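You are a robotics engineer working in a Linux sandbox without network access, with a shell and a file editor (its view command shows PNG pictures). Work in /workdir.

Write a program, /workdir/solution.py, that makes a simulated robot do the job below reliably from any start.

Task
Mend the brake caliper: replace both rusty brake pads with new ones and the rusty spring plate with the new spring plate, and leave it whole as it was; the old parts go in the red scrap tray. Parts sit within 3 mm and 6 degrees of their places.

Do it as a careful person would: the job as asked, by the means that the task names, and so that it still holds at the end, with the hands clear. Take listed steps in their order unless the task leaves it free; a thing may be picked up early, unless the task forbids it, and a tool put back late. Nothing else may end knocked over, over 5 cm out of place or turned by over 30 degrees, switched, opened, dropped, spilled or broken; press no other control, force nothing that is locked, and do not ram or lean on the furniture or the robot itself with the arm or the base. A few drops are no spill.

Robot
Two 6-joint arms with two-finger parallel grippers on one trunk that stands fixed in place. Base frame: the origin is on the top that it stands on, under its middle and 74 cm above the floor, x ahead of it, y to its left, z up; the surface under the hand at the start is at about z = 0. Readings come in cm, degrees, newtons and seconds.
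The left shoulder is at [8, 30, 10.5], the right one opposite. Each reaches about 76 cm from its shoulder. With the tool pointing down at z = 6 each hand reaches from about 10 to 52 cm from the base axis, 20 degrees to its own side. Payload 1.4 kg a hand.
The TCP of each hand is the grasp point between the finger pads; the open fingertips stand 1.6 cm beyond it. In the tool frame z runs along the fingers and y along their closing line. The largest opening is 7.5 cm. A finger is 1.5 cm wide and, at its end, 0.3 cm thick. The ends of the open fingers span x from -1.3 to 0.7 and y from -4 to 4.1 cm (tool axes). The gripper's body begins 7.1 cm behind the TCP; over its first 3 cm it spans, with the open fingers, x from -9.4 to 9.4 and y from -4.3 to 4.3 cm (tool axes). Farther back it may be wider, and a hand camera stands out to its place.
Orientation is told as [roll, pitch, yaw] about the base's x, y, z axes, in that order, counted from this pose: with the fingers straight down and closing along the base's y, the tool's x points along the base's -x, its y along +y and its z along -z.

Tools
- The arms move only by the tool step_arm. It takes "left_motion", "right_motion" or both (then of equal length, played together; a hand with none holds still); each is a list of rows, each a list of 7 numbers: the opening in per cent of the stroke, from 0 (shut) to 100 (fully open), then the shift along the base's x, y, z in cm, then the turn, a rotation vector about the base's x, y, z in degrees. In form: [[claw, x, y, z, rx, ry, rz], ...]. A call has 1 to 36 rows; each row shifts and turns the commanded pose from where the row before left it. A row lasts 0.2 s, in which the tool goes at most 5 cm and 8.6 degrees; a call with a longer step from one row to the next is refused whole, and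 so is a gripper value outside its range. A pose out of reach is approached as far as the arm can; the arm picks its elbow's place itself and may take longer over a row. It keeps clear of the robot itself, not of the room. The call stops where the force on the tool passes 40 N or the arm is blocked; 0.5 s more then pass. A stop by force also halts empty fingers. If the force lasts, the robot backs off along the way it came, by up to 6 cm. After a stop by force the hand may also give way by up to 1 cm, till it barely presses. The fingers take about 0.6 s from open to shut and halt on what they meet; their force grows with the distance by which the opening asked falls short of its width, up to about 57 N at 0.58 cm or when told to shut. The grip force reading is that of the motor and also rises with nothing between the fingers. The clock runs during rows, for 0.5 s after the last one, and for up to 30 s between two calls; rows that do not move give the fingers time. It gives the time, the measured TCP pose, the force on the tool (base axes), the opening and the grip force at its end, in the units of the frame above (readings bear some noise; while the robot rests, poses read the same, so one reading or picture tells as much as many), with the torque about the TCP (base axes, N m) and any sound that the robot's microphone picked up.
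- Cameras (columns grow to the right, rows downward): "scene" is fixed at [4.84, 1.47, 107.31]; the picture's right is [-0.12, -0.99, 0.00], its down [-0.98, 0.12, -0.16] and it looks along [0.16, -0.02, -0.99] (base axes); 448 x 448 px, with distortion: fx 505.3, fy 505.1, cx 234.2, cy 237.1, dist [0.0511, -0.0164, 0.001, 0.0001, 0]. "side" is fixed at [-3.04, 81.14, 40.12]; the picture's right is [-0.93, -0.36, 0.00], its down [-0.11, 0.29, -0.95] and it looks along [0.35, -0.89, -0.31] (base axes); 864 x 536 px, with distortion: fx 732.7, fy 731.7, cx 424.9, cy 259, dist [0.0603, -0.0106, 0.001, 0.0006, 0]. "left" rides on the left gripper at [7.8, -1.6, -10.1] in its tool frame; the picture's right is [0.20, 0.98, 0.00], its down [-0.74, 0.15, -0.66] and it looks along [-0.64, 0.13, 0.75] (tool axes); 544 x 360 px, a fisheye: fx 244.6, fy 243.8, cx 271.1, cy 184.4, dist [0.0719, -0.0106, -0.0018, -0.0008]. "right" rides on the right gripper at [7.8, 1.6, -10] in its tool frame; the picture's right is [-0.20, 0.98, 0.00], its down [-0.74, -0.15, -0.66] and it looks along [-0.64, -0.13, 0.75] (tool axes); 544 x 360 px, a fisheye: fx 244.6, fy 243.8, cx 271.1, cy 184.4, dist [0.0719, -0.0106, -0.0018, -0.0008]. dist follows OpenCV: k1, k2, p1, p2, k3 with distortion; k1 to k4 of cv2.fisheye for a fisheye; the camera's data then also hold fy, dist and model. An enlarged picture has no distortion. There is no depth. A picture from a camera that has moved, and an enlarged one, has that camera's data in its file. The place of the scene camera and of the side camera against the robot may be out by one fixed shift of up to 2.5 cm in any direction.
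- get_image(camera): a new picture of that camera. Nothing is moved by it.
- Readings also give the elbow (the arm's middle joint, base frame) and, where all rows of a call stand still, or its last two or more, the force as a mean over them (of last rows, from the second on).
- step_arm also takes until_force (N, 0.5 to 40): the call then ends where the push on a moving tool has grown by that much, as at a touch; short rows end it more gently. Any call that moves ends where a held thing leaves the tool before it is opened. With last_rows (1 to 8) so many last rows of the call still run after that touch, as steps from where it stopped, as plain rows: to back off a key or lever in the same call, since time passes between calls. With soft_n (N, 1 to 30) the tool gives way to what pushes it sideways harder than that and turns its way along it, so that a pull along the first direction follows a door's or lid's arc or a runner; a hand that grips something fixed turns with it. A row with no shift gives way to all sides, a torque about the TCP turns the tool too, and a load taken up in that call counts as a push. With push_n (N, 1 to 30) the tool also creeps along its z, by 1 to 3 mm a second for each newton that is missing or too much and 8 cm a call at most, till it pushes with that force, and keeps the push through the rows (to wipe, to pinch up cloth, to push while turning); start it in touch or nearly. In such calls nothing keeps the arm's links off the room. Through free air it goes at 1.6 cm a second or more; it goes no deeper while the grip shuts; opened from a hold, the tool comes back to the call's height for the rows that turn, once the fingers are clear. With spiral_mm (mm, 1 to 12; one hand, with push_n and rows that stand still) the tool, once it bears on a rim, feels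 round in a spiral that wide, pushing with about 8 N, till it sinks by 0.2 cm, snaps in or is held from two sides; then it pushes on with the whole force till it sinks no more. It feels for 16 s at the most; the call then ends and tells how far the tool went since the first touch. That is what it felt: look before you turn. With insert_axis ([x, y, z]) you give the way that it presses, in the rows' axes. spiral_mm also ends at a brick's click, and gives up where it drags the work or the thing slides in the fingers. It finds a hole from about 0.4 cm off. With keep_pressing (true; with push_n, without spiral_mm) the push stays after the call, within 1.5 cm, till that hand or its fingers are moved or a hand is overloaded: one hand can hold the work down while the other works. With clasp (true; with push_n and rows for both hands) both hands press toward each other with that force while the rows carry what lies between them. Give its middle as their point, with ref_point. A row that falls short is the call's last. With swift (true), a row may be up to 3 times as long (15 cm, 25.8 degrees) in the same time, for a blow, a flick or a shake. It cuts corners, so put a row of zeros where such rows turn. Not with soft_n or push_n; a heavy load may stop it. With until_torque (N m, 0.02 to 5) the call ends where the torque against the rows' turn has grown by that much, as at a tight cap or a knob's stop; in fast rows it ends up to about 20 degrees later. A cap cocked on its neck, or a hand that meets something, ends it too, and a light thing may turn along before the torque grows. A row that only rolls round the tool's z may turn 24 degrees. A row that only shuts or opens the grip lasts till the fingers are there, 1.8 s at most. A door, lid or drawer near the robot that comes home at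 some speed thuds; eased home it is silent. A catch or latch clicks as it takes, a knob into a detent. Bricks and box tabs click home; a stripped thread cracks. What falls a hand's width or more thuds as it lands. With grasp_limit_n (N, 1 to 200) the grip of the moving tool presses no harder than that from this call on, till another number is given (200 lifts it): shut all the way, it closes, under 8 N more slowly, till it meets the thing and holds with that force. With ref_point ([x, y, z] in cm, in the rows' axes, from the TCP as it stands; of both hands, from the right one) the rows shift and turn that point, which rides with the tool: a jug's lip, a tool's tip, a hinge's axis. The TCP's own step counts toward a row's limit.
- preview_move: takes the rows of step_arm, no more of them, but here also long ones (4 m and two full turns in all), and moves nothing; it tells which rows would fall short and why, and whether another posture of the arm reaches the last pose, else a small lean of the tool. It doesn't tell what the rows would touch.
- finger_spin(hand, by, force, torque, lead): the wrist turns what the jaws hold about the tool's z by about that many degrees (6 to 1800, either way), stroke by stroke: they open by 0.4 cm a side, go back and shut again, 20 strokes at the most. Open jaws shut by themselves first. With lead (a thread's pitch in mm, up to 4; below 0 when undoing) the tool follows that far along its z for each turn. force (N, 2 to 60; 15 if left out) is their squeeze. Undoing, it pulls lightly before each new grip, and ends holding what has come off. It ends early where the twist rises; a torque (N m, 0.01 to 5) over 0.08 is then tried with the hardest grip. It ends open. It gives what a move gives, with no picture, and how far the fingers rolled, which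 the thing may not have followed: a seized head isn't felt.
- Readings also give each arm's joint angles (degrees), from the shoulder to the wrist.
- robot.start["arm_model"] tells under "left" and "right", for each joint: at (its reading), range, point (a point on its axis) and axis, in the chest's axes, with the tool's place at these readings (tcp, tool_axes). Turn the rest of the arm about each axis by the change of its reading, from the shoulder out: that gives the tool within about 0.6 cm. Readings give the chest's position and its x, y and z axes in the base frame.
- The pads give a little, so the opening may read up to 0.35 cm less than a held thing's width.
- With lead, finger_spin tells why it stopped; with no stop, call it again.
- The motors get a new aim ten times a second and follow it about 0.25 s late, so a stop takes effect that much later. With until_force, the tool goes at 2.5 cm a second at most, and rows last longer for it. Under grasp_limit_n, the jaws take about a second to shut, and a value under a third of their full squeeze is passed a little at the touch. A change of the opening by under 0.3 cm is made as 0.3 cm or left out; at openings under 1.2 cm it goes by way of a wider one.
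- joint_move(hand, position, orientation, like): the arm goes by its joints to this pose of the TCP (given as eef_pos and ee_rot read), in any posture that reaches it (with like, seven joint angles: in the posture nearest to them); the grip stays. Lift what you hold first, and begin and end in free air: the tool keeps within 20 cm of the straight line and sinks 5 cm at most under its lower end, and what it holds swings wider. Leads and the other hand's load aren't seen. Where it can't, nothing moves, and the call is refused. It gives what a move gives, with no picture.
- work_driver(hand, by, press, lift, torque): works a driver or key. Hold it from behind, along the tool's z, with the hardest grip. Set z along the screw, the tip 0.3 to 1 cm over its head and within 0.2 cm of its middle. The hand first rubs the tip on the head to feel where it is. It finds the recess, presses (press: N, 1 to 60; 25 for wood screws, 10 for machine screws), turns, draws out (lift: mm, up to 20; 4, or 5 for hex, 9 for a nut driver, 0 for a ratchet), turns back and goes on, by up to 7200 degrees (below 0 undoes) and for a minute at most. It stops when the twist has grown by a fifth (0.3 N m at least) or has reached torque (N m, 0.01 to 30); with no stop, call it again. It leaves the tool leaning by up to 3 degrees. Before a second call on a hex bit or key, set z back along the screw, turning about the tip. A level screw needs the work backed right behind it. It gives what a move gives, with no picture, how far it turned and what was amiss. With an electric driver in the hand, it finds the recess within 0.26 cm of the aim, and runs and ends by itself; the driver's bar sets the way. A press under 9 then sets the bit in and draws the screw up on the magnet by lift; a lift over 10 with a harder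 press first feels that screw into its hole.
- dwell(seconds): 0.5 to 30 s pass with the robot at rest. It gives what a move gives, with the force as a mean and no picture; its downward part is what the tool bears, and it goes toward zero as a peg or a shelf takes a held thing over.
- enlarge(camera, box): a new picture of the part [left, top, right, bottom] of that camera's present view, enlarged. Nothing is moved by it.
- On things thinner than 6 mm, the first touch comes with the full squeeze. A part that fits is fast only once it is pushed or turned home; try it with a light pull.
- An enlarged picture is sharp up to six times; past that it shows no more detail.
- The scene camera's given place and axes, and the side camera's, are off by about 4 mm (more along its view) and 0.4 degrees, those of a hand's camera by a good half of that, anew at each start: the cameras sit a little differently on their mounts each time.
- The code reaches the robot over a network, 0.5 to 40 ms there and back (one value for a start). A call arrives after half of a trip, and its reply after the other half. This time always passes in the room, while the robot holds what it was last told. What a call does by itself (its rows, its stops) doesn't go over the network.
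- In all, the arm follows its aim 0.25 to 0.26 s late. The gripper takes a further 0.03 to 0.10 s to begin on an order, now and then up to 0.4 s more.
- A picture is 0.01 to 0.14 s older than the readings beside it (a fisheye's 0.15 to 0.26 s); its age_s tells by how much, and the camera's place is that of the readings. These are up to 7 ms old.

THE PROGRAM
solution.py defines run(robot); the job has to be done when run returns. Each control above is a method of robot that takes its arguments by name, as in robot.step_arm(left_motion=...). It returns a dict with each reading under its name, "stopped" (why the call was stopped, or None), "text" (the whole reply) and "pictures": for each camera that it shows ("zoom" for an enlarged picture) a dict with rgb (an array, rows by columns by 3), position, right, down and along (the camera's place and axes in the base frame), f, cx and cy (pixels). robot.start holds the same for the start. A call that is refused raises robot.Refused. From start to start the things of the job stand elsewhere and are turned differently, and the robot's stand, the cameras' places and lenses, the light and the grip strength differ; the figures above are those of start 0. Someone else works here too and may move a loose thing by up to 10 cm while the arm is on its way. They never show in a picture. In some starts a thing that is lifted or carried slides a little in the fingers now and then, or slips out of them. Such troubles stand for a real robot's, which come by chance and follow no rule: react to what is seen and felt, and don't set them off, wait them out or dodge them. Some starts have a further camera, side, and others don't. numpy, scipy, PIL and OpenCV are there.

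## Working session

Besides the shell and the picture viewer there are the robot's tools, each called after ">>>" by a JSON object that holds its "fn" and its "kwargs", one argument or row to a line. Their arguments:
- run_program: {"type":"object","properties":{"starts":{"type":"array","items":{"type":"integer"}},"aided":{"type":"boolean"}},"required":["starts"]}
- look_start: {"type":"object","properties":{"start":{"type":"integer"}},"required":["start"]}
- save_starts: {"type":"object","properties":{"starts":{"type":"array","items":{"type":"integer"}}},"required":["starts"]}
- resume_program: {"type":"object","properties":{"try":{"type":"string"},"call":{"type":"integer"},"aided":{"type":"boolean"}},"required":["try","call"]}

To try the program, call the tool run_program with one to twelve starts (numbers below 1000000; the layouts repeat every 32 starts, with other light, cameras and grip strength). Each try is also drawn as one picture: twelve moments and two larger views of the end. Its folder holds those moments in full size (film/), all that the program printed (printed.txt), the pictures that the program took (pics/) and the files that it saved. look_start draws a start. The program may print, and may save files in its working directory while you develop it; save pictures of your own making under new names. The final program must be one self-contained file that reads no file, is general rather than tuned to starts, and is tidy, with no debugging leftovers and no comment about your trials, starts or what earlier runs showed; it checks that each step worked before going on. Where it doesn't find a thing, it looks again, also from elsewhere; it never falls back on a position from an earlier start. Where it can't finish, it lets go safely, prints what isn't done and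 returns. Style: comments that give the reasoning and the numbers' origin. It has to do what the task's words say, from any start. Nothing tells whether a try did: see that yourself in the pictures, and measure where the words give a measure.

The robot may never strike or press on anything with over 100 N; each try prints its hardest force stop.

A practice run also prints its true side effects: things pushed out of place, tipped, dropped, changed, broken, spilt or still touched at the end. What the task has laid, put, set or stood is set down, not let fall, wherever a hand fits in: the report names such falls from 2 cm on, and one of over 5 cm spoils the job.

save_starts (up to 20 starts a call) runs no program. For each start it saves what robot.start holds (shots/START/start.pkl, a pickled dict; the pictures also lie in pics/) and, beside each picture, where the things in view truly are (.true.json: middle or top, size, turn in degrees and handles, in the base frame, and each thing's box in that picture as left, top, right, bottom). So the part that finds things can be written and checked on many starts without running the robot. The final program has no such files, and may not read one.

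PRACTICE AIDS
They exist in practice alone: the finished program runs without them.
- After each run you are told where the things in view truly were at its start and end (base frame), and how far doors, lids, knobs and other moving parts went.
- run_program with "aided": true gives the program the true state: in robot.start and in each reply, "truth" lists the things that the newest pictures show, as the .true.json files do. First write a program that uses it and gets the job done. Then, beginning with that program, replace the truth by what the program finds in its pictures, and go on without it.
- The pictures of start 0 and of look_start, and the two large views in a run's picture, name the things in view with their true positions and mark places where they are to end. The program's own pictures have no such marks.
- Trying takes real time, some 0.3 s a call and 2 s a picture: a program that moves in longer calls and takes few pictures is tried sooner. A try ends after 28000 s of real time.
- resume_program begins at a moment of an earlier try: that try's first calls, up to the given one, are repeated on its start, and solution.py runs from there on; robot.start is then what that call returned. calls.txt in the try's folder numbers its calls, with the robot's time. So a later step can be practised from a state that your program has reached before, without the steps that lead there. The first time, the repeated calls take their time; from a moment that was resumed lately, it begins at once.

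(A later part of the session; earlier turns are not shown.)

```bash
cd /workdir; cat src/g_arm.py src/h_plan.py
```

```text
# ---------------------------------------------------------------------------
# The working arm: its calibration and its moves
# ---------------------------------------------------------------------------

class Trouble(Exception):
    """A step did not go as meant."""


EMPTY = 0.15  # shut fingers that read less than this hold nothing
# Degrees by which friction keeps each joint behind its aim; the aim leads by as much.
LAG = np.array([0.09, 0.19, 0.17, 0.6, 0.6, 0.63])
# Degrees by which the play in its gear keeps each link behind its motor.
PLAY = np.array([0.13, 0.03, 0.02, 0.01, 0.06, 0.05])
# Degrees per N m by which each motor stays behind its aim, and by which each link stays behind its motor.
YIELD = 1 / np.array([5.3, 5.3, 5.3, 0.24, 0.24, 0.24])
FLEX = np.array([0.07, 0.07, 0.07, 0.26, 0.3, 0.3])
# The unknowns of the calibration, and their doubt before the first picture: the joints' zeros,
# the give of the outer four per N m of weight, the arm's mount, the camera's mount, and the
# x, y and yaw of the caliper, which is bolted down and so serves as the yardstick.
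ZERO, GIVE, MOUNT, EYE, MARK = slice(0, 6), slice(6, 10), slice(10, 16), slice(16, 22), slice(22, 25)
DOUBT = np.array([1.5, 1.5, 1.5, 2.5, 2.5, 2.5, 0.15, 0.25, 0.3, 0.3, 0.7, 0.7, 0.7, 1, 1, 0.5,
                  0.2, 0.25, 0.3, 0.22, 0.22, 0.22, 5, 5, 10])


class Arm:
    """Poses and joint angles given to and by this class are the true ones, not the readings."""

    def __init__(self, robot, side):
        self.robot, self.side = robot, side
        self.chain, self.real = Chain(robot.start, side), Chain(robot.start, side)
        self.error, self.doubt = np.zeros(25), np.diag(DOUBT ** 2)
        self.error[GIVE] = 0.1, 0.4, 0.5, 0.8
        self.drift, self.effort, self.heading = np.zeros(6), np.zeros(6), np.zeros(6)
        self.burden, self.opening, self.rested, self.aligned = (0.0, np.zeros(3)), STROKE, True, False
        self.take(robot.start)
        self.aim = read_pose(robot.start, side)
        self.lens = Picture(robot.start["pictures"][side])
        self.eye = inv(self.aim) @ self.lens.T

    def locate(self, read):
        self.reading = self.chain.solve(read, self.reading)[0]
        self.q = self.reading + self.bend(self.reading, self.error)
        self.T = self.real.forward(self.q)

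    def take(self, reply):
        self.reading = np.array(reply[self.side + "_joint angles"])[JOINTS]
        self.locate(read_pose(reply, self.side))
        self.width = reply[self.side + "_finger_gap"]
        self.force = np.array(reply[self.side + "_ft_force"])
        self.text = reply["text"]

    # -- calibration

    def torque(self, q):
        """What the motors exert beyond the arm's own weight; burden is a held thing's weight and its middle."""
        T, points, axes = self.chain.walk(q)
        return self.effort + np.cross(axes, apply(T, self.burden[1]) - points)[:, 2] * self.burden[0] / 100

    def bend(self, q, error):
        """True less read joint angles."""
        T, points, axes = self.chain.walk(q)
        # Rough middles and masses (kg) of the forearm, the two wrist motors and the hand.
        middles = np.array([(points[2] + points[3]) / 2, points[3], points[4], T[:3, 3] - 11 * T[:3, 2]])
        weights = np.outer([0.9, 0.4, 0.35, 0.8], (0, 0, -0.1))
        load = [axes[j] @ np.cross(middles[j - 2:] - points[j], weights[j - 2:]).sum(0) for j in range(2, 6)]
        return error[ZERO] + np.r_[0, 0, error[GIVE] * load] - FLEX * self.torque(q) - PLAY * self.heading

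    def camera(self, error):
        q = self.reading + self.bend(self.reading, error)
        return twist(error[MOUNT]) @ self.chain.forward(q) @ self.eye @ twist(error[EYE])

    def learn(self, pic, fit, is_mark):
        """A Kalman step from a fit of the caliper, or of a thing that stands level on the bench."""
        seen = inv(pic.T) @ fit.T
        level = flat(*fit.T[:2, 3], yaw_of(fit.T))

        def miss(error):
            return gap(np.eye(4), inv(flat(*error[MARK]) if is_mark else level) @ self.camera(error) @ seen)

        # The model is not exact, so what was learnt in other postures counts for a little less.
        self.doubt[ZERO, ZERO] += np.diag(np.square(0.1 * LAG))
        r = miss(self.error)
        J = np.stack([miss(self.error + 0.01 * d) - r for d in np.eye(25)], 1) / 0.01
        # Play in the joints leaves about 0.04 cm and 0.15 degrees unexplained.
        noise = fit.spread + np.diag(np.square([0.04] * 3 + [0.15] * 3))
        if not is_mark:
            noise += np.diag([1e4, 1e4, 0, 0, 0, 1e4])
        weight = np.linalg.inv(J @ self.doubt @ J.T + noise)
        if r @ weight @ r > 60:  # far beyond chance for six numbers: a wrong fit
            return False
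        gain = self.doubt @ J.T @ weight
        self.error, self.doubt = self.error - gain @ r, self.doubt - gain @ J @ self.doubt
        self.real = self.chain.mounted(twist(self.error[MOUNT]), self.error[ZERO])
        self.locate(self.chain.forward(self.reading))
        pic.T = self.camera(self.error)
        fit.T = pic.T @ seen
        return True

    def picture(self, points=None):
        if not self.rested:  # the soft joints creep on, and a picture is a quarter of a second old
            self.take(self.robot.dwell(seconds=0.7))
            self.rested = True
        pic = shoot(self.robot, self.side, self.lens, self.camera(self.error), points)
        self.locate(pic.T @ inv(self.eye))
        pic.T = self.camera(self.error)
        return pic

    # -- moves

    def send(self, steps):
        rows = [[100 * self.opening / STROKE, *map(float, d)] for d in steps]
        for i in range(0, len(rows), 36):
            reply = self.robot.step_arm(**{self.side + "_motion": rows[i:i + 36]})
            self.take(reply)
            self.rested = False
            stop = reply["stopped"] or ("out of reach" in self.text and "a row was out of reach")
            if stop:  # the next rows then count from where the tool is
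                self.aim, self.effort = read_pose(reply, self.side), np.zeros(6)
                self.locate(self.aim)
                raise Trouble(f"the move was stopped: {stop}")
        if self.burden[0] and self.width < EMPTY:
            raise Trouble("the part has left the hand")

    def jaws(self, opening):
        self.opening = opening
        self.send([np.zeros(6)])

    def play(self, path, rest=0, effort=np.zeros(6)):
        """Go through joint angles, a row each, and rest for some rows; effort is torque to exert besides."""
        steps, last, travel, self.effort = [], self.q, np.zeros(6), effort
        for q in path:
            travel = np.clip(travel + q - last, -0.4, 0.4)
            self.heading = np.clip(self.heading + (q - last) / 0.15, -1, 1)
            lead = LAG * np.tanh(travel / 0.2) + self.drift + YIELD * self.torque(q)
            aim = self.chain.forward(q - self.bend(q, self.error) + lead)
            d = gap(self.aim, aim)
            n = int(max(norm(d[:3]) / 4.9, norm(d[3:]) / 8.5)) + 1
            steps += [d / n] * n
            self.aim, last = aim, q
        self.send(steps + [np.zeros(6)] * rest)

    def leans(self):
        """Whether the hand or its load rests on something; friction alone reads as up to 7 N upward."""
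        return self.force[2] > 14

    def sail(self, path, rest=0):
        """Play a path through free air; its miss at the end is partly lasting, and is allowed for from then on."""
        self.play(path, rest)
        if norm(gap(self.real.forward(path[-1]), self.T)[:3]) > 1.5:  # more than friction and sag explain
            raise Trouble("something is in the way")
        if not self.leans():
            self.drift = np.clip(self.drift + 0.35 * (path[-1] - self.q), -1, 1)

    def bear(self, R, force, point):
        """Exert a pure force at a point of the tool, from where it is, while holding its axes at R.

        The wrist is so soft that a plain lead of the aim would tip the hand by a degree a newton.
        """
        at = apply(self.T, point)
        q = self.angles(pose(at - R @ point, R))
        _, points, axes = self.real.walk(q)
        self.play([q], rest=1, effort=np.cross(axes, at - points) @ force / 100)

    def angles(self, T, near=None):
        q, margin = self.real.solve(T, self.q if near is None else near)
        if margin < 0.5:
            raise Trouble("a pose is out of reach")
        return q

    def glide(self, *goals, pace=1.0, rest=0):
        """Straight lines through poses, at about 'pace' cm a row."""
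        path, last = [self.q], self.T
        for goal in goals:
            d = gap(last, goal)
            n = int(max(norm(d[:3]), norm(d[3:]) / 3) / pace) + 1
            for k in range(1, n + 1):
                path.append(self.angles(nudge(last, d * k / n), path[-1]))
            last = goal
        self.sail(path[1:], rest)

    def travel(self, corners, pace):
        """Straight lines in joint space, starting and ending gently."""
        corners = np.array([self.q, *corners])
        length = np.r_[0, np.cumsum(np.abs(np.diff(corners, axis=0) * (1.3, 1.3, 1, 1, 1, 0.6)).max(1) + 1e-6)]
        n = int(length[-1] / pace) + 3
        at = np.cumsum(np.minimum(np.minimum(np.arange(1, n + 1), np.arange(n, 0, -1)), 3))
        self.sail(np.stack([np.interp(at / at[-1] * length[-1], length, c) for c in corners.T], 1), rest=1)

    def settle(self, goal, tolerance=0.1, point=(0, 0, 0)):
        """In free air, go to a pose, and correct until a point that rides with the tool is where it should be."""
        for _ in range(5):
            self.glide(goal)
            there = norm(apply(goal, point) - apply(self.T, point)) < tolerance and norm(gap(goal, self.T)[3:]) < 0.7
            if there or self.leans():
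                break

    def push(self, start, shift, step, give):
        """Go from a pose along a line, a step a call; stop where the tool stays behind by more than 'give'."""
        n = int(np.ceil(norm(shift) / step))
        for k in range(1, n + 1):
            goal = pose(np.multiply(shift, k / n)) @ start
            self.play([self.angles(goal)])
            if gap(self.T, goal)[:3] @ unit(shift) > give:
                return False
        return True

    def drive(self, R, point, way, length):
        """Move a point of the tool along 'way' against a tight fit, with a force that grows until it yields.

        It ends after 'length', at a snap or at the most force that the soft wrist can lead by, and
        gives the force that it has come to.
        """
        start, gone, force = apply(self.T, point), 0.0, 6.0
        for _ in range(40):
            self.bear(R, force * way, point)
            step = (apply(self.T, point) - start) @ way - gone
            gone += step
            if gone > length or force > 27 or "snap" in self.text or "pop" in self.text:
                break
            force = max(1.0, force + (2 if step < 0.08 else 2.5 * (0.45 - step)))
        return force


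# ---------------------------------------------------------------------------
# Keeping clear
# ---------------------------------------------------------------------------

FINGER_POINTS = [finger.outline(0.4) for finger in FINGERS]
PALM_POINTS = np.vstack([PALM.outline(1.5), CAMERA.outline(1.5)])


def hand_points(width):
    return np.vstack([FINGER_POINTS[0] + (0, width / 2, 0), FINGER_POINTS[1] - (0, width / 2, 0), PALM_POINTS])


def hand_shapes(T, width):
    """What of the hand can hide things from its camera."""
    return [(FINGERS[0], T @ move(y=width / 2)), (FINGERS[1], T @ move(y=-width / 2)), (PALM, T)]


def free_side(T):
    """The way along which the open fingers of a tool at T come and go: upward, but in their own plane."""
    return unit(UP - T[2, 1] * T[:3, 1])


def rod(a, b, radius):
    """A solid around a line, for the robot's own links."""
    ball = radius * unit([v for v in itertools.product((-1, 0, 1), repeat=3) if any(v)])
    return [(GREY, np.vstack([ball + a, ball + b]))]


def arm_shape(arm):
    T, joints, _ = arm.real.walk(arm.q)
    line = [joints[0] * (1, 1, 0), *joints[1:], T[:3, 3]]
    return Shape(sum((rod(a, b, 6) for a, b in zip(line, line[1:])), []))


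FOOT, POLE = Shape(rod((0, 0, 0), (0, 0, 5), 6.5)), Shape(rod((0, 0, 0), (0, 0, 100), 3))  # the trunk


def distance(P, obstacles, enough, radius=0.0):
    """The least distance of balls at P from the obstacles, counted up to 'enough'."""
    least, radius = enough, np.broadcast_to(radius, len(P))
    for shape, T in obstacles:
        local = (P - T[:3, 3]) @ T[:3, :3]
        near = np.maximum(shape.low - local, local - shape.high).max(1) - radius < least
        if near.any():
            least = min(least, (shape.distance(local[near]) - radius[near]).min())
    return least


class Planner:
    """Where the working arm may go among the things whose places are known."""

    def __init__(self, arm, things):
        self.arm, self.things, self.fixed = arm, things, [(FOOT, np.eye(4))]
        self.held, self.grip = None, None  # the thing in the hand, and its pose in the tool's frame

    def obstacles(self, *without):
        known = [t for t in self.things if t.T is not None and t is not self.held and t not in without]
        return [(t.shape, t.T) for t in known] + self.fixed + [(POLE, np.eye(4))]

    @staticmethod
    def moving(width, load):
        return hand_points(width) if load is None else np.vstack([hand_points(width), load])

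    def room(self, q, width, obstacles, load=None, enough=3.0):
        """The least distance of the arm, and of points that it carries, from the obstacles, the bench and itself."""
        T, joints, axes = self.arm.real.walk(q)
        hand = apply(T, self.moving(width, load))
        # The links are 8 cm thick; the wrist's yaw motor stands out along its axis.
        links = np.vstack([np.linspace(joints[1], joints[2], 6)[2:], np.linspace(joints[2], joints[3], 7),
                           joints[4] + 1.5 * axes[4]])
        P, radius = np.vstack([hand, links]), np.r_[np.zeros(len(hand)), np.full(len(links), 4.5)]
        own = np.vstack([np.linspace(joints[1], joints[2], 7), joints[0] - (0, 0, 3), joints[0]])
        itself = cdist(hand[::3], own).min() - 5.0
        bench = (P[:, 2] - radius).min() + 0.3  # its height is known well, so fingertips may come close
        return distance(P, obstacles, min(enough, itself, bench), radius)

    def allows(self, poses, width, without=(), load=None, room=0.3, margin=3.0):
        """Whether the arm reaches all these poses, that far from its joints' limits and from the other things."""
        qs = []
        for T in poses:
            q, spare = self.arm.real.solve(T, qs[-1] if qs else None)
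            if spare < margin:
                return False
            qs.append(q)
        obstacles = self.obstacles(*without)
        return all(self.room(q, width, obstacles, load, room) >= room for q in qs)

    def load(self):
        return None if self.held is None else apply(self.grip, self.held.points)

    def bearing(self, p):
        to = np.asarray(p)[:2] - self.arm.real.base[:2]
        return float(np.degrees(np.arctan2(to[1], to[0])))

    def outreach(self, p):
        return norm(p[:2] - self.arm.real.base[:2])

    def raised(self, q, height, radius=None):
        """Joint angles with the tool at least that high, and that far out, leaning outward if the wrist needs it."""
        T = self.arm.real.forward(q)
        heading, out = rot((0, 0, self.bearing(T[:3, 3]))), radius - self.outreach(T[:3, 3]) if radius else 0
        if T[2, 3] >= height and out == 0:
            return q
        for lean in range(0, 50, 7):
            up = pose((*T[:2, 3], max(height, T[2, 3])) + out * heading[:, 0], rot(-lean * heading[:, 1]) @ T[:3, :3])
            solved, margin = self.arm.real.solve(up, q)
            if margin > 3:
                return solved
        return None

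    def route(self, start, goal):
        """Corners of a free way between joint angles, or None; it goes up, over and down."""
        width, load, obstacles = max(self.arm.opening, self.arm.width), self.load(), self.obstacles()
        ends = [self.room(q, width, obstacles, load) for q in (start, goal)]
        a, b = (self.arm.real.forward(q)[:3, 3] for q in (start, goal))
        # Long ways lead over the tallest loose things (9.2 cm), as these may have been moved.
        level = 12 + (2 if load is None else max(2, load[:, 2].max())) if norm((b - a)[:2]) > 8 else min(a[2], b[2])
        # Tall things, such as the leaflet, stand beyond the work; so the arm draws in for a wide swing if it can.
        wide = abs(self.bearing(a) - self.bearing(b)) > 35 and max(self.outreach(a), self.outreach(b)) > 40
        best, best_spare = None, -1.5
        radii = (28, 22, 38, None) if wide else (None, 28, 22, 38)
        # Beside the trunk it may have to begin the swing while it rises.
        swings = np.outer((0, 8), np.sign(goal - start) * (1, 0, 0, 0, 0, 0))[:1 + wide]
        for radius, swing, height in itertools.product(radii, swings, level + np.array([0, 3, 6, 10, 14])):
            over = [self.raised(q, height, radius) for q in (start + swing, goal - swing)]
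            if any(q is None for q in over):
                continue
            up, down = (self.raised(q, height) if wide else None for q in (start + swing, goal - swing))
            corners = [q for q in (start, up, *over, down, goal) if q is not None]
            qs = np.vstack([np.linspace(p, q, int(np.abs(q - p).max() / 2.5) + 2)
                            for p, q in zip(corners, corners[1:])])
            P = np.array([self.arm.real.forward(q)[:3, 3] for q in qs])
            # Near its ends a way cannot have more room than the ends have.
            wanted = np.minimum(2.0, np.minimum(*[end + 0.25 * np.linalg.norm(P - p, axis=1) - 0.3
                                                  for end, p in zip(ends, P[[0, -1]])]))
            room = np.array([self.room(q, width, obstacles, load, 2.0) for q in qs])
            if (room >= wanted - 1e-6).all():
                return corners[1:]
            if (room - wanted).min() > best_spare and (room > np.minimum(wanted - 0.2, 0.3)).all():
                best, best_spare = corners[1:], (room - wanted).min()
        return best

    def detours(self, start, goal):
        """Free ways: the direct one, then those by way of a high pose where the hand has room to turn about."""
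        yield self.route(start, goal)
        for bearing in (self.bearing(self.arm.real.forward(goal)[:3, 3]), 0):
            hub = self.arm.real.solve(flat(*self.arm.real.base[:2], bearing) @ tool((24, 0, 26), 0, 32))[0]
            there, back = self.route(start, hub), self.route(hub, goal)
            yield there and back and there + back

    def eased(self, T, point=None, axis=None):
        """Pose T, tipped about a point no more than the wrist needs to reach it; about a given axis if that serves."""
        point = T[:3, 3] if point is None else point
        outward = -rot((0, 0, self.bearing(point)))[:, 1]
        axes = [outward] if axis is None else [axis * np.sign(axis @ outward), outward]
        for axis, angle in itertools.product(axes, range(0, 41, 4)):
            tipped = pose(point) @ turn(*angle * axis) @ pose(-point) @ T
            if self.arm.real.solve(tipped)[1] > 4:
                return tipped
        return T

    def reaches(self, T):
        """Go to a pose if there is a free way; tells whether there was."""
        q, margin = self.arm.real.solve(T)
        corners = margin > 0.5 and next(filter(None, self.detours(self.arm.q, q)), None)
        if corners:
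            self.arm.travel(corners, pace=7 if self.held is None else 5)
        return bool(corners)

    def go(self, T):
        if not self.reaches(T):
            raise Trouble("no free way was found")

    def facing(self, target, away, spin, out, aside):
        """The pose that has a target 'away' cm beyond the fingers, with the hand spun and leaning so; if it is free."""
        R = rot((0, 0, self.bearing(target))) @ rot((aside, -out, 0)) @ rot((0, 0, spin)) @ DOWN
        T = pose(target - away * R[:, 2], R)
        q, margin = self.arm.real.solve(T)
        return T if margin > 4 and self.room(q, STROKE, self.obstacles(), self.load()) > 2.5 else None

    def vantage(self, target, away, spin=0, out=22, aside=0):
        """A free pose that faces the target, as nearly in that way as can be had."""
        for more, less, farther in [(0, 1, 0), (8, 1, 0), (0, 0.7, 2), (16, 0.7, 0), (8, 0.4, 4), (25, 0.4, 4),
                                    (-10, 0, 4), (15, 0, 8), (35, 0, 8)]:
            T = self.facing(target, away + farther, spin * less, out + more, aside * less)
            if T is not None:
                return T
        return None
```

```bash
cd /workdir; cat src/i_find.py src/i_hunt.py
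```

```text
# ---------------------------------------------------------------------------
# Searching a picture
# ---------------------------------------------------------------------------

LARGE = 15  # a thing of this radius does not go into an enlarged picture from the hand
CELL = 0.5  # the bench is mapped in cells of this size, as far as the arms reach
GRID = np.stack(np.meshgrid(np.arange(0, 78, CELL), np.arange(-66, 66, CELL), indexing="ij"), -1)


def cell_of(p):
    index = np.clip((p[..., :2] - GRID[0, 0]) / CELL, 0, np.subtract(GRID.shape[:2], 1)).astype(int)
    return index[..., 0], index[..., 1]


def mean_over(values, size):
    return ndimage.uniform_filter(values.astype(np.float32), int(size / CELL), mode="constant")


class TopView:
    """What a picture shows at a height above each cell of the bench, where no known thing is in the way."""

    def __init__(self, pic, height, known):
        X = apply(inv(pic.T), np.dstack([GRID, np.full(GRID.shape[:2], height)]))
        uv, self.seen = pic.pixels(X), X[..., 2] > 1
        self.seen &= pic.inside(uv)
        self.seen[self.seen] = np.isinf(cast([(s, inv(pic.T) @ T) for s, T in known], unit(X[self.seen]))[0])
        self.seen = ndimage.binary_erosion(self.seen, iterations=2)
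        image = pic.features(1.0)
        slope = np.hypot(*(cv2.Sobel(image[..., 0], cv2.CV_32F, k, 1 - k) / 8 for k in (0, 1)))
        # The bench fills most of the view; it is grey and its blotches and shadows have soft edges.
        look, self.steep = sample(image, uv), -unit(X) @ pic.T[2, :3]
        if self.seen.any():
            look -= np.median(look[self.seen & (self.steep >= np.median(self.steep[self.seen]))], axis=0)
        self.hue, self.sharp = look[..., 1:], sample(cv2.dilate(slope, np.ones((3, 3))), uv) > 0.04
        self.grey = np.linalg.norm(self.hue, axis=-1) < 0.2
        self.bare = self.seen & self.grey & ~self.sharp & (np.abs(look[..., 0]) < 0.5)

    def clear(self):
        """The largest unbroken bare stretch that is seen from above; edges cut the floor and the leaflet off from it."""
        labels, _ = ndimage.label(self.bare & (self.steep > 0.6))
        return labels == 1 + np.bincount(labels.ravel(), minlength=2)[1:].argmax()

    def bareness(self, size):
        """The share of bare bench in what is seen of a square around each cell."""
        return mean_over(self.bare, size) / (mean_over(self.seen, size) + 0.02)

    def seeds(self, colour, size):
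        """Places, the likeliest first, where something of that colour and size stands on bare bench."""
        if colour == STEEL:
            match = self.sharp & self.grey
        else:  # shade takes much of a colour's strength, but leaves its hue
            hue = TINTS[colour, 1:]
            match = (unit(self.hue) @ unit(hue) > 0.93) & (self.hue @ hue > 0.35 * hue @ hue)
        amount, share = mean_over(mean_over(match * self.seen, size), size / 2), self.bareness(2 * size + 6)
        peaks = (amount == ndimage.maximum_filter(amount, int(1.5 * size / CELL))) & (amount > 0.03) & (share > 0.15)
        spots = GRID[peaks][np.argsort(-(amount * share ** 2)[peaks])]
        return [p for k, p in enumerate(spots) if k == 0 or cdist([p], spots[:k]).min() > size / 2]


def sweep(pic, shape, rests, turns, spot, others, slack, prior):
    """The best fit of a shape that rests in one of these poses, turned by up to 'turns', within 'slack' of a spot."""
    to_camera, options = inv(pic.T), []
    hiding = [(s, to_camera @ T) for s, T in others]
    for rest in rests:
        middle = np.r_[spot, apply(rest, shape.middle)[2]]
        scale = pic.f[0] / norm(middle - pic.T[:3, 3])
        for yaw in np.arange(0, turns, 60 / shape.radius):  # a step moves the shape's rim by a centimetre
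            T = flat(*spot, yaw) @ rest
            edges = Edges(pic, shape, to_camera @ T, hiding, 120)
            if len(edges.P) > 25:
                shift, score = edges.best_shift(pic, slack * scale, round(max(1.0, 0.2 * scale), 1))
                moved = pic.on_level(pic.project(middle) + shift, middle[2]) - middle
                options.append((-score, len(options), pose(moved) @ T))

    def best_of(poses, reach):
        fits = [Fit(pic, shape, T, others, reach, doubt(prior, inv(T) @ pose(apply(T, shape.middle)))) for T in poses]
        return max(fits, key=lambda fit: fit.score, default=None)

    best = best_of([T for _, _, T in sorted(options)[:5]], 0.5)
    # The tray is nearly square and changes its outline as it shifts, so its fit may have ended across or beside it.
    if best and shape.radius > LARGE and best.score > 0.2:
        shifts = itertools.product((-1.3, 0, 1.3), (-1.3, 0, 1.3), (0, 90))
        around = best_of([flat(*np.r_[best.T[:2, 3], yaw_of(best.T)] + shift) for shift in shifts], 1.0)
        best = max(best, around, key=lambda fit: fit.score)
    return best


# ---------------------------------------------------------------------------
# Searching several pictures at once, for a part that may lie anyhow
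# ---------------------------------------------------------------------------

# How pale and how rich each material's hue comes out in the pictures, as shares of that in TINTS.
PALEST, RICHEST = np.array([(0, 0), (0.55, 0.9), (0.25, 0.65), (0.45, 0.9), (0.72, 1.15),
                            (0, 0), (0, 0), (0.55, 1.25), (0.55, 1)], np.float32).T


def grown(mask, radius):
    return cv2.dilate(mask.astype(np.uint8), np.ones((2 * int(radius) + 1,) * 2, np.uint8)) > 0


class Clues:
    """What each pixel says, from -1 to 1, for a material being there that the known things do not explain.

    Only what is above the cells of 'ground' counts; against the clutter beyond them, only colours do.
    """

    def __init__(self, pic, known, spot, ground):
        self.pic, self.known, self.scale = pic, known, pic.f[0] / norm(spot - pic.T[:3, 3])
        uv = np.stack(np.meshgrid(np.arange(pic.w), np.arange(pic.h)), -1)
        rays, (h, w) = pic.rays(uv[::2, ::2]), uv.shape[:2]
        depth, stuff, _ = cast([(shape, inv(pic.T) @ T) for shape, T in known], rays.reshape(-1, 3))
        depth, stuff, steep = (a.reshape(rays.shape[:2]).repeat(2, 0).repeat(2, 1)[:h, :w]
                               for a in (depth, stuff, -rays @ pic.T[2, :3]))
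        bench, inside = np.isinf(depth), pic.inside(uv) & (steep > 0.3)
        backed = ground[cell_of(pic.on_level(uv, 0))] | ~bench
        inside &= backed | ground[cell_of(pic.on_level(uv, PAD_HEIGHT))]
        self.depth = np.minimum(depth, pic.T[2, 3] / np.maximum(steep, 0.3)) * inside
        image = pic.features(max(0.7, 0.03 * self.scale))
        plain = image[bench & inside & backed]
        look = image - (np.median(plain, axis=0) if len(plain) > 3000 else TINTS[GREY])
        light, hue = look[..., 0], look[..., 1:]
        # How far each pixel's hue is from each material's, which glare washes out; and from those expected near it.
        own, glare = TINTS[:, 1:], np.interp(light, (0, 0.25), (1, 0.55))[..., None]
        strength = np.clip(hue @ own.T / ((own ** 2).sum(1) + 1e-6), glare * PALEST, RICHEST)
        off = np.linalg.norm(hue[:, :, None] - strength[..., None] * own, axis=-1).transpose(2, 0, 1)
        near = np.array([grown(stuff == k, 1 + 0.25 * self.scale) for k in range(len(TINTS))])
        self.says = np.clip((np.where(near, off, 0.3).min(0) - off) / 0.12, -1, 1).astype(np.float32)
        # Steel has the bench's hue, but stands out from it in small bright and dark patches.
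        size = 2 * int(1.5 * self.scale) + 1
        even = cv2.medianBlur(np.clip(128 + 60 * light, 0, 255).astype(np.uint8), size) / 60 - 128 / 60
        stands_out = np.clip(np.abs(light - even) / 0.1 - 1, -0.7, 1)
        self.says[STEEL] = np.minimum(self.says[STEEL] + stands_out * ~grown(~bench, 0.25 * self.scale), 1)
        self.says[BLACK] = np.minimum(np.clip((-light - 0.5) / 0.25, -1, 1), ~near[BLACK])
        self.says = np.clip(self.says, -1, 1) * inside
        self.says[[GREY, STEEL, BLACK]] *= backed

    def maps(self, blur):
        return np.array([cv2.GaussianBlur(says, (0, 0), blur * self.scale) for says in self.says])

    def weigh(self, maps, skin, R, p):
        """For many poses at once: what the pixels say that a part's faces would cover."""
        (P, normals, stuff), pic = skin, self.pic
        R, p = (pic.T[:3, :3].T @ R).astype(np.float32), apply(inv(pic.T), p).astype(np.float32)
        X, normals = P @ R.transpose(0, 2, 1) + p[:, None], normals @ R.transpose(0, 2, 1)
        far = np.linalg.norm(X, axis=-1)
        u, v = np.clip(np.round(pic.pixels(X)), 0, (pic.w - 1, pic.h - 1)).astype(int).transpose(2, 0, 1)
        facing = np.maximum(-(normals * X).sum(-1) / far, 0)
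        return (facing * (far < self.depth[v, u] + 0.3) * maps[stuff, v, u]).mean(1)

    def guesses(self, skin, R):
        """Places for a part at each turn R: one of its points on a pixel of its material, not far off the surface there."""
        P, _, stuff = skin
        k, found = CHANCE.integers(len(P), size=len(R)), np.full((len(R), 3), np.inf)
        for material in set(stuff):
            (v, u), chosen = np.nonzero(self.says[material] > 0.6), stuff[k] == material
            if len(u):
                i = CHANCE.integers(len(u), size=chosen.sum())
                far = self.depth[v[i], u[i]] - CHANCE.exponential(2.0, len(i))
                found[chosen] = apply(self.pic.T, self.pic.rays(np.c_[u[i], v[i]]) * far[:, None])
        return found - (R @ P[k, :, None])[..., 0]


def unlike(order, R, p, apart, count):
    """The first poses in that order that lie apart from all before them; a turn counts at a radius of 3 cm."""
    marks, kept = np.c_[p, 2 * R.reshape(-1, 9)], []
    for k in order:
        if not kept or np.linalg.norm(marks[kept] - marks[k], axis=1).min() > apart:
            kept.append(k)
            if len(kept) == count:
                break
    return kept


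class Hunt:
    """The search for a part's pose in the clues of several pictures."""

    def __init__(self, looks, part):
        self.looks, self.part, self.middle, self.maps = looks, part, pose(part.shape.middle), {}
        P, normals, stuff = part.shape.skin(260)
        self.skin = (P - part.shape.middle).astype(np.float32), normals.astype(np.float32), stuff

    def weigh(self, R, p, blur):
        """How well the colours suit the part at these turns and middles; about 0.2 where all of them do."""
        if blur not in self.maps:
            self.maps[blur] = [look.maps(blur) for look in self.looks]
        says = [look.weigh(maps, self.skin, R, p) for look, maps in zip(self.looks, self.maps[blur])]
        sunk = np.maximum(-(R[:, 2] @ self.skin[0].T + p[:, 2:]).min(1) - 0.2, 0)  # into the bench
        return np.mean(says, 0) - 0.05 * sunk

    def by_colour(self, spot, reach):
        """Poses within reach of a spot that suit the colours, the best first.

        Many guesses are shaken at random, ever more finely, and the worse ones dropped as they go.
        """
        rests, count = np.array(self.part.rests)[:, :3, :3], 12000 * len(self.looks)
        R = Rotation.from_quat(CHANCE.normal(size=(count, 4))).as_matrix()
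        level = Rotation.from_rotvec(np.outer(CHANCE.uniform(0, 2 * np.pi, count // 2), UP)).as_matrix()
        R[::2] = level @ CHANCE.choice(rests, count // 2)
        p = np.vstack([look.guesses(self.skin, some) for look, some in zip(self.looks, np.split(R, len(self.looks)))])
        keep = CHANCE.permutation(np.flatnonzero(np.linalg.norm(p[:, :2] - spot[:2], axis=1) < reach))[:8000]
        if not len(keep):
            return []
        R, p = R[keep], p[keep]
        for blur, survivors, shakes in [(0.5, 500, 12), (0.3, 150, 25), (0.15, 50, 40), (0.07, 20, 50)]:
            score = self.weigh(R, p, blur)
            keep = unlike(np.argsort(-score), R, p, 1.5 if survivors < 200 else 0.8, survivors)
            R, p, score = R[keep], p[keep], score[keep]
            for _ in range(shakes):
                step = CHANCE.normal(size=(2, len(p), 3)) * CHANCE.exponential(blur, (2, len(p), 1))
                R2, p2 = Rotation.from_rotvec(step[0] / 3).as_matrix() @ R, p + step[1]
                new = self.weigh(R2, p2, blur)
                better = new > score
                R[better], p[better], score[better] = R2[better], p2[better], new[better]
        return [pose(p[k], R[k]) @ inv(self.middle) for k in unlike(np.argsort(-score), R, p, 1.5, 8)]

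    def by_edges(self, T):
        """The share of the part's edges that the pictures show, and its pose, after fits to all of them in turn.

        Any straight edge suits a part of the outline, so the share is cut where the colours speak against the pose.
        """
        spread, fits = doubt([0.5] * 3 + [8] * 3, self.middle), []
        sway = doubt([0.12] * 3 + [0.4] * 3, self.middle)  # by which the arm's calibration errs from view to view
        for slack, look in itertools.product((0.7, 0.3), self.looks):
            fits.append(Fit(look.pic, self.part.shape, T, look.known, slack, spread + sway))
            T, spread = fits[-1].T, fits[-1].spread
        # Some edges suit by chance, so a pose that shows only a few counts for less, and in one picture for nothing.
        last = fits[-len(self.looks):]
        share = sum(fit.score * fit.count for fit in last) / (sum(fit.count for fit in last) + 40)
        share *= sum(pic.inside(pic.project(apply(T, self.part.points))).mean() > 0.5
                     for look in self.looks for pic in [look.pic]) > 1
        colour = self.weigh(T[None, :3, :3], (T @ self.middle)[None, :3, 3], 0.07)[0]
        if self.part.shape is NEW_SPRING and T[2, 3] > DISC_TOP:  # on the caliper it mirrors the colours around it
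            colour += 0.03
        return share * np.interp(colour, (-0.05, 0, 0.05), (0.3, 0.8, 1)), T

    def best(self, spot, likely, perch):
        """The score and pose of the best fit near a spot: at one of the likely poses, on a raised place, or anyhow."""
        shape, hunted = self.part.shape, self.by_colour(spot, 10)
        found = [self.by_edges(T) for T in likely + hunted]
        # On the bench the part lies level. On a perch it may lean, and its colour is lost among the others there.
        places = [apply(T, shape.middle) for T in hunted[:1]] + [spot]
        sweeps = [(look, p, 0, [1, 1, 0.5, 3, 3, 6]) for look, p in zip(self.looks, places)]
        if norm(perch[:2] - spot[:2]) < 7:
            sweeps += [(look, perch, perch[2], [1, 1, 1, 8, 8, 8]) for look in self.looks]
        for look, p, level, prior in sweeps:
            if max(score for score, _ in found) < 0.5:
                rests = [move(z=level) @ rest for rest in self.part.rests]
                fit = sweep(look.pic, shape, rests, 360, p[:2], look.known, 5, prior)
                found += [self.by_edges(fit.T)] if fit else []
        # A fit often ends beside the right pose, or with the part the wrong way round.
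        for k in range(60):
            found.sort(key=lambda f: -f[0])
            if found[0][0] > 0.5 and k > 5:
                break
            over = turn(*90 * CHANCE.integers(1, 4) * CHANCE.choice(np.eye(3))) if k % 2 else np.eye(4)
            shaken = twist(CHANCE.normal(size=6) * np.r_[0.15 * (shape.high - shape.low), 7, 7, 7]) @ over
            found.append(self.by_edges(found[k // 2 % 3][1] @ self.middle @ shaken @ inv(self.middle)))
        return max(found, key=lambda f: f[0])
```

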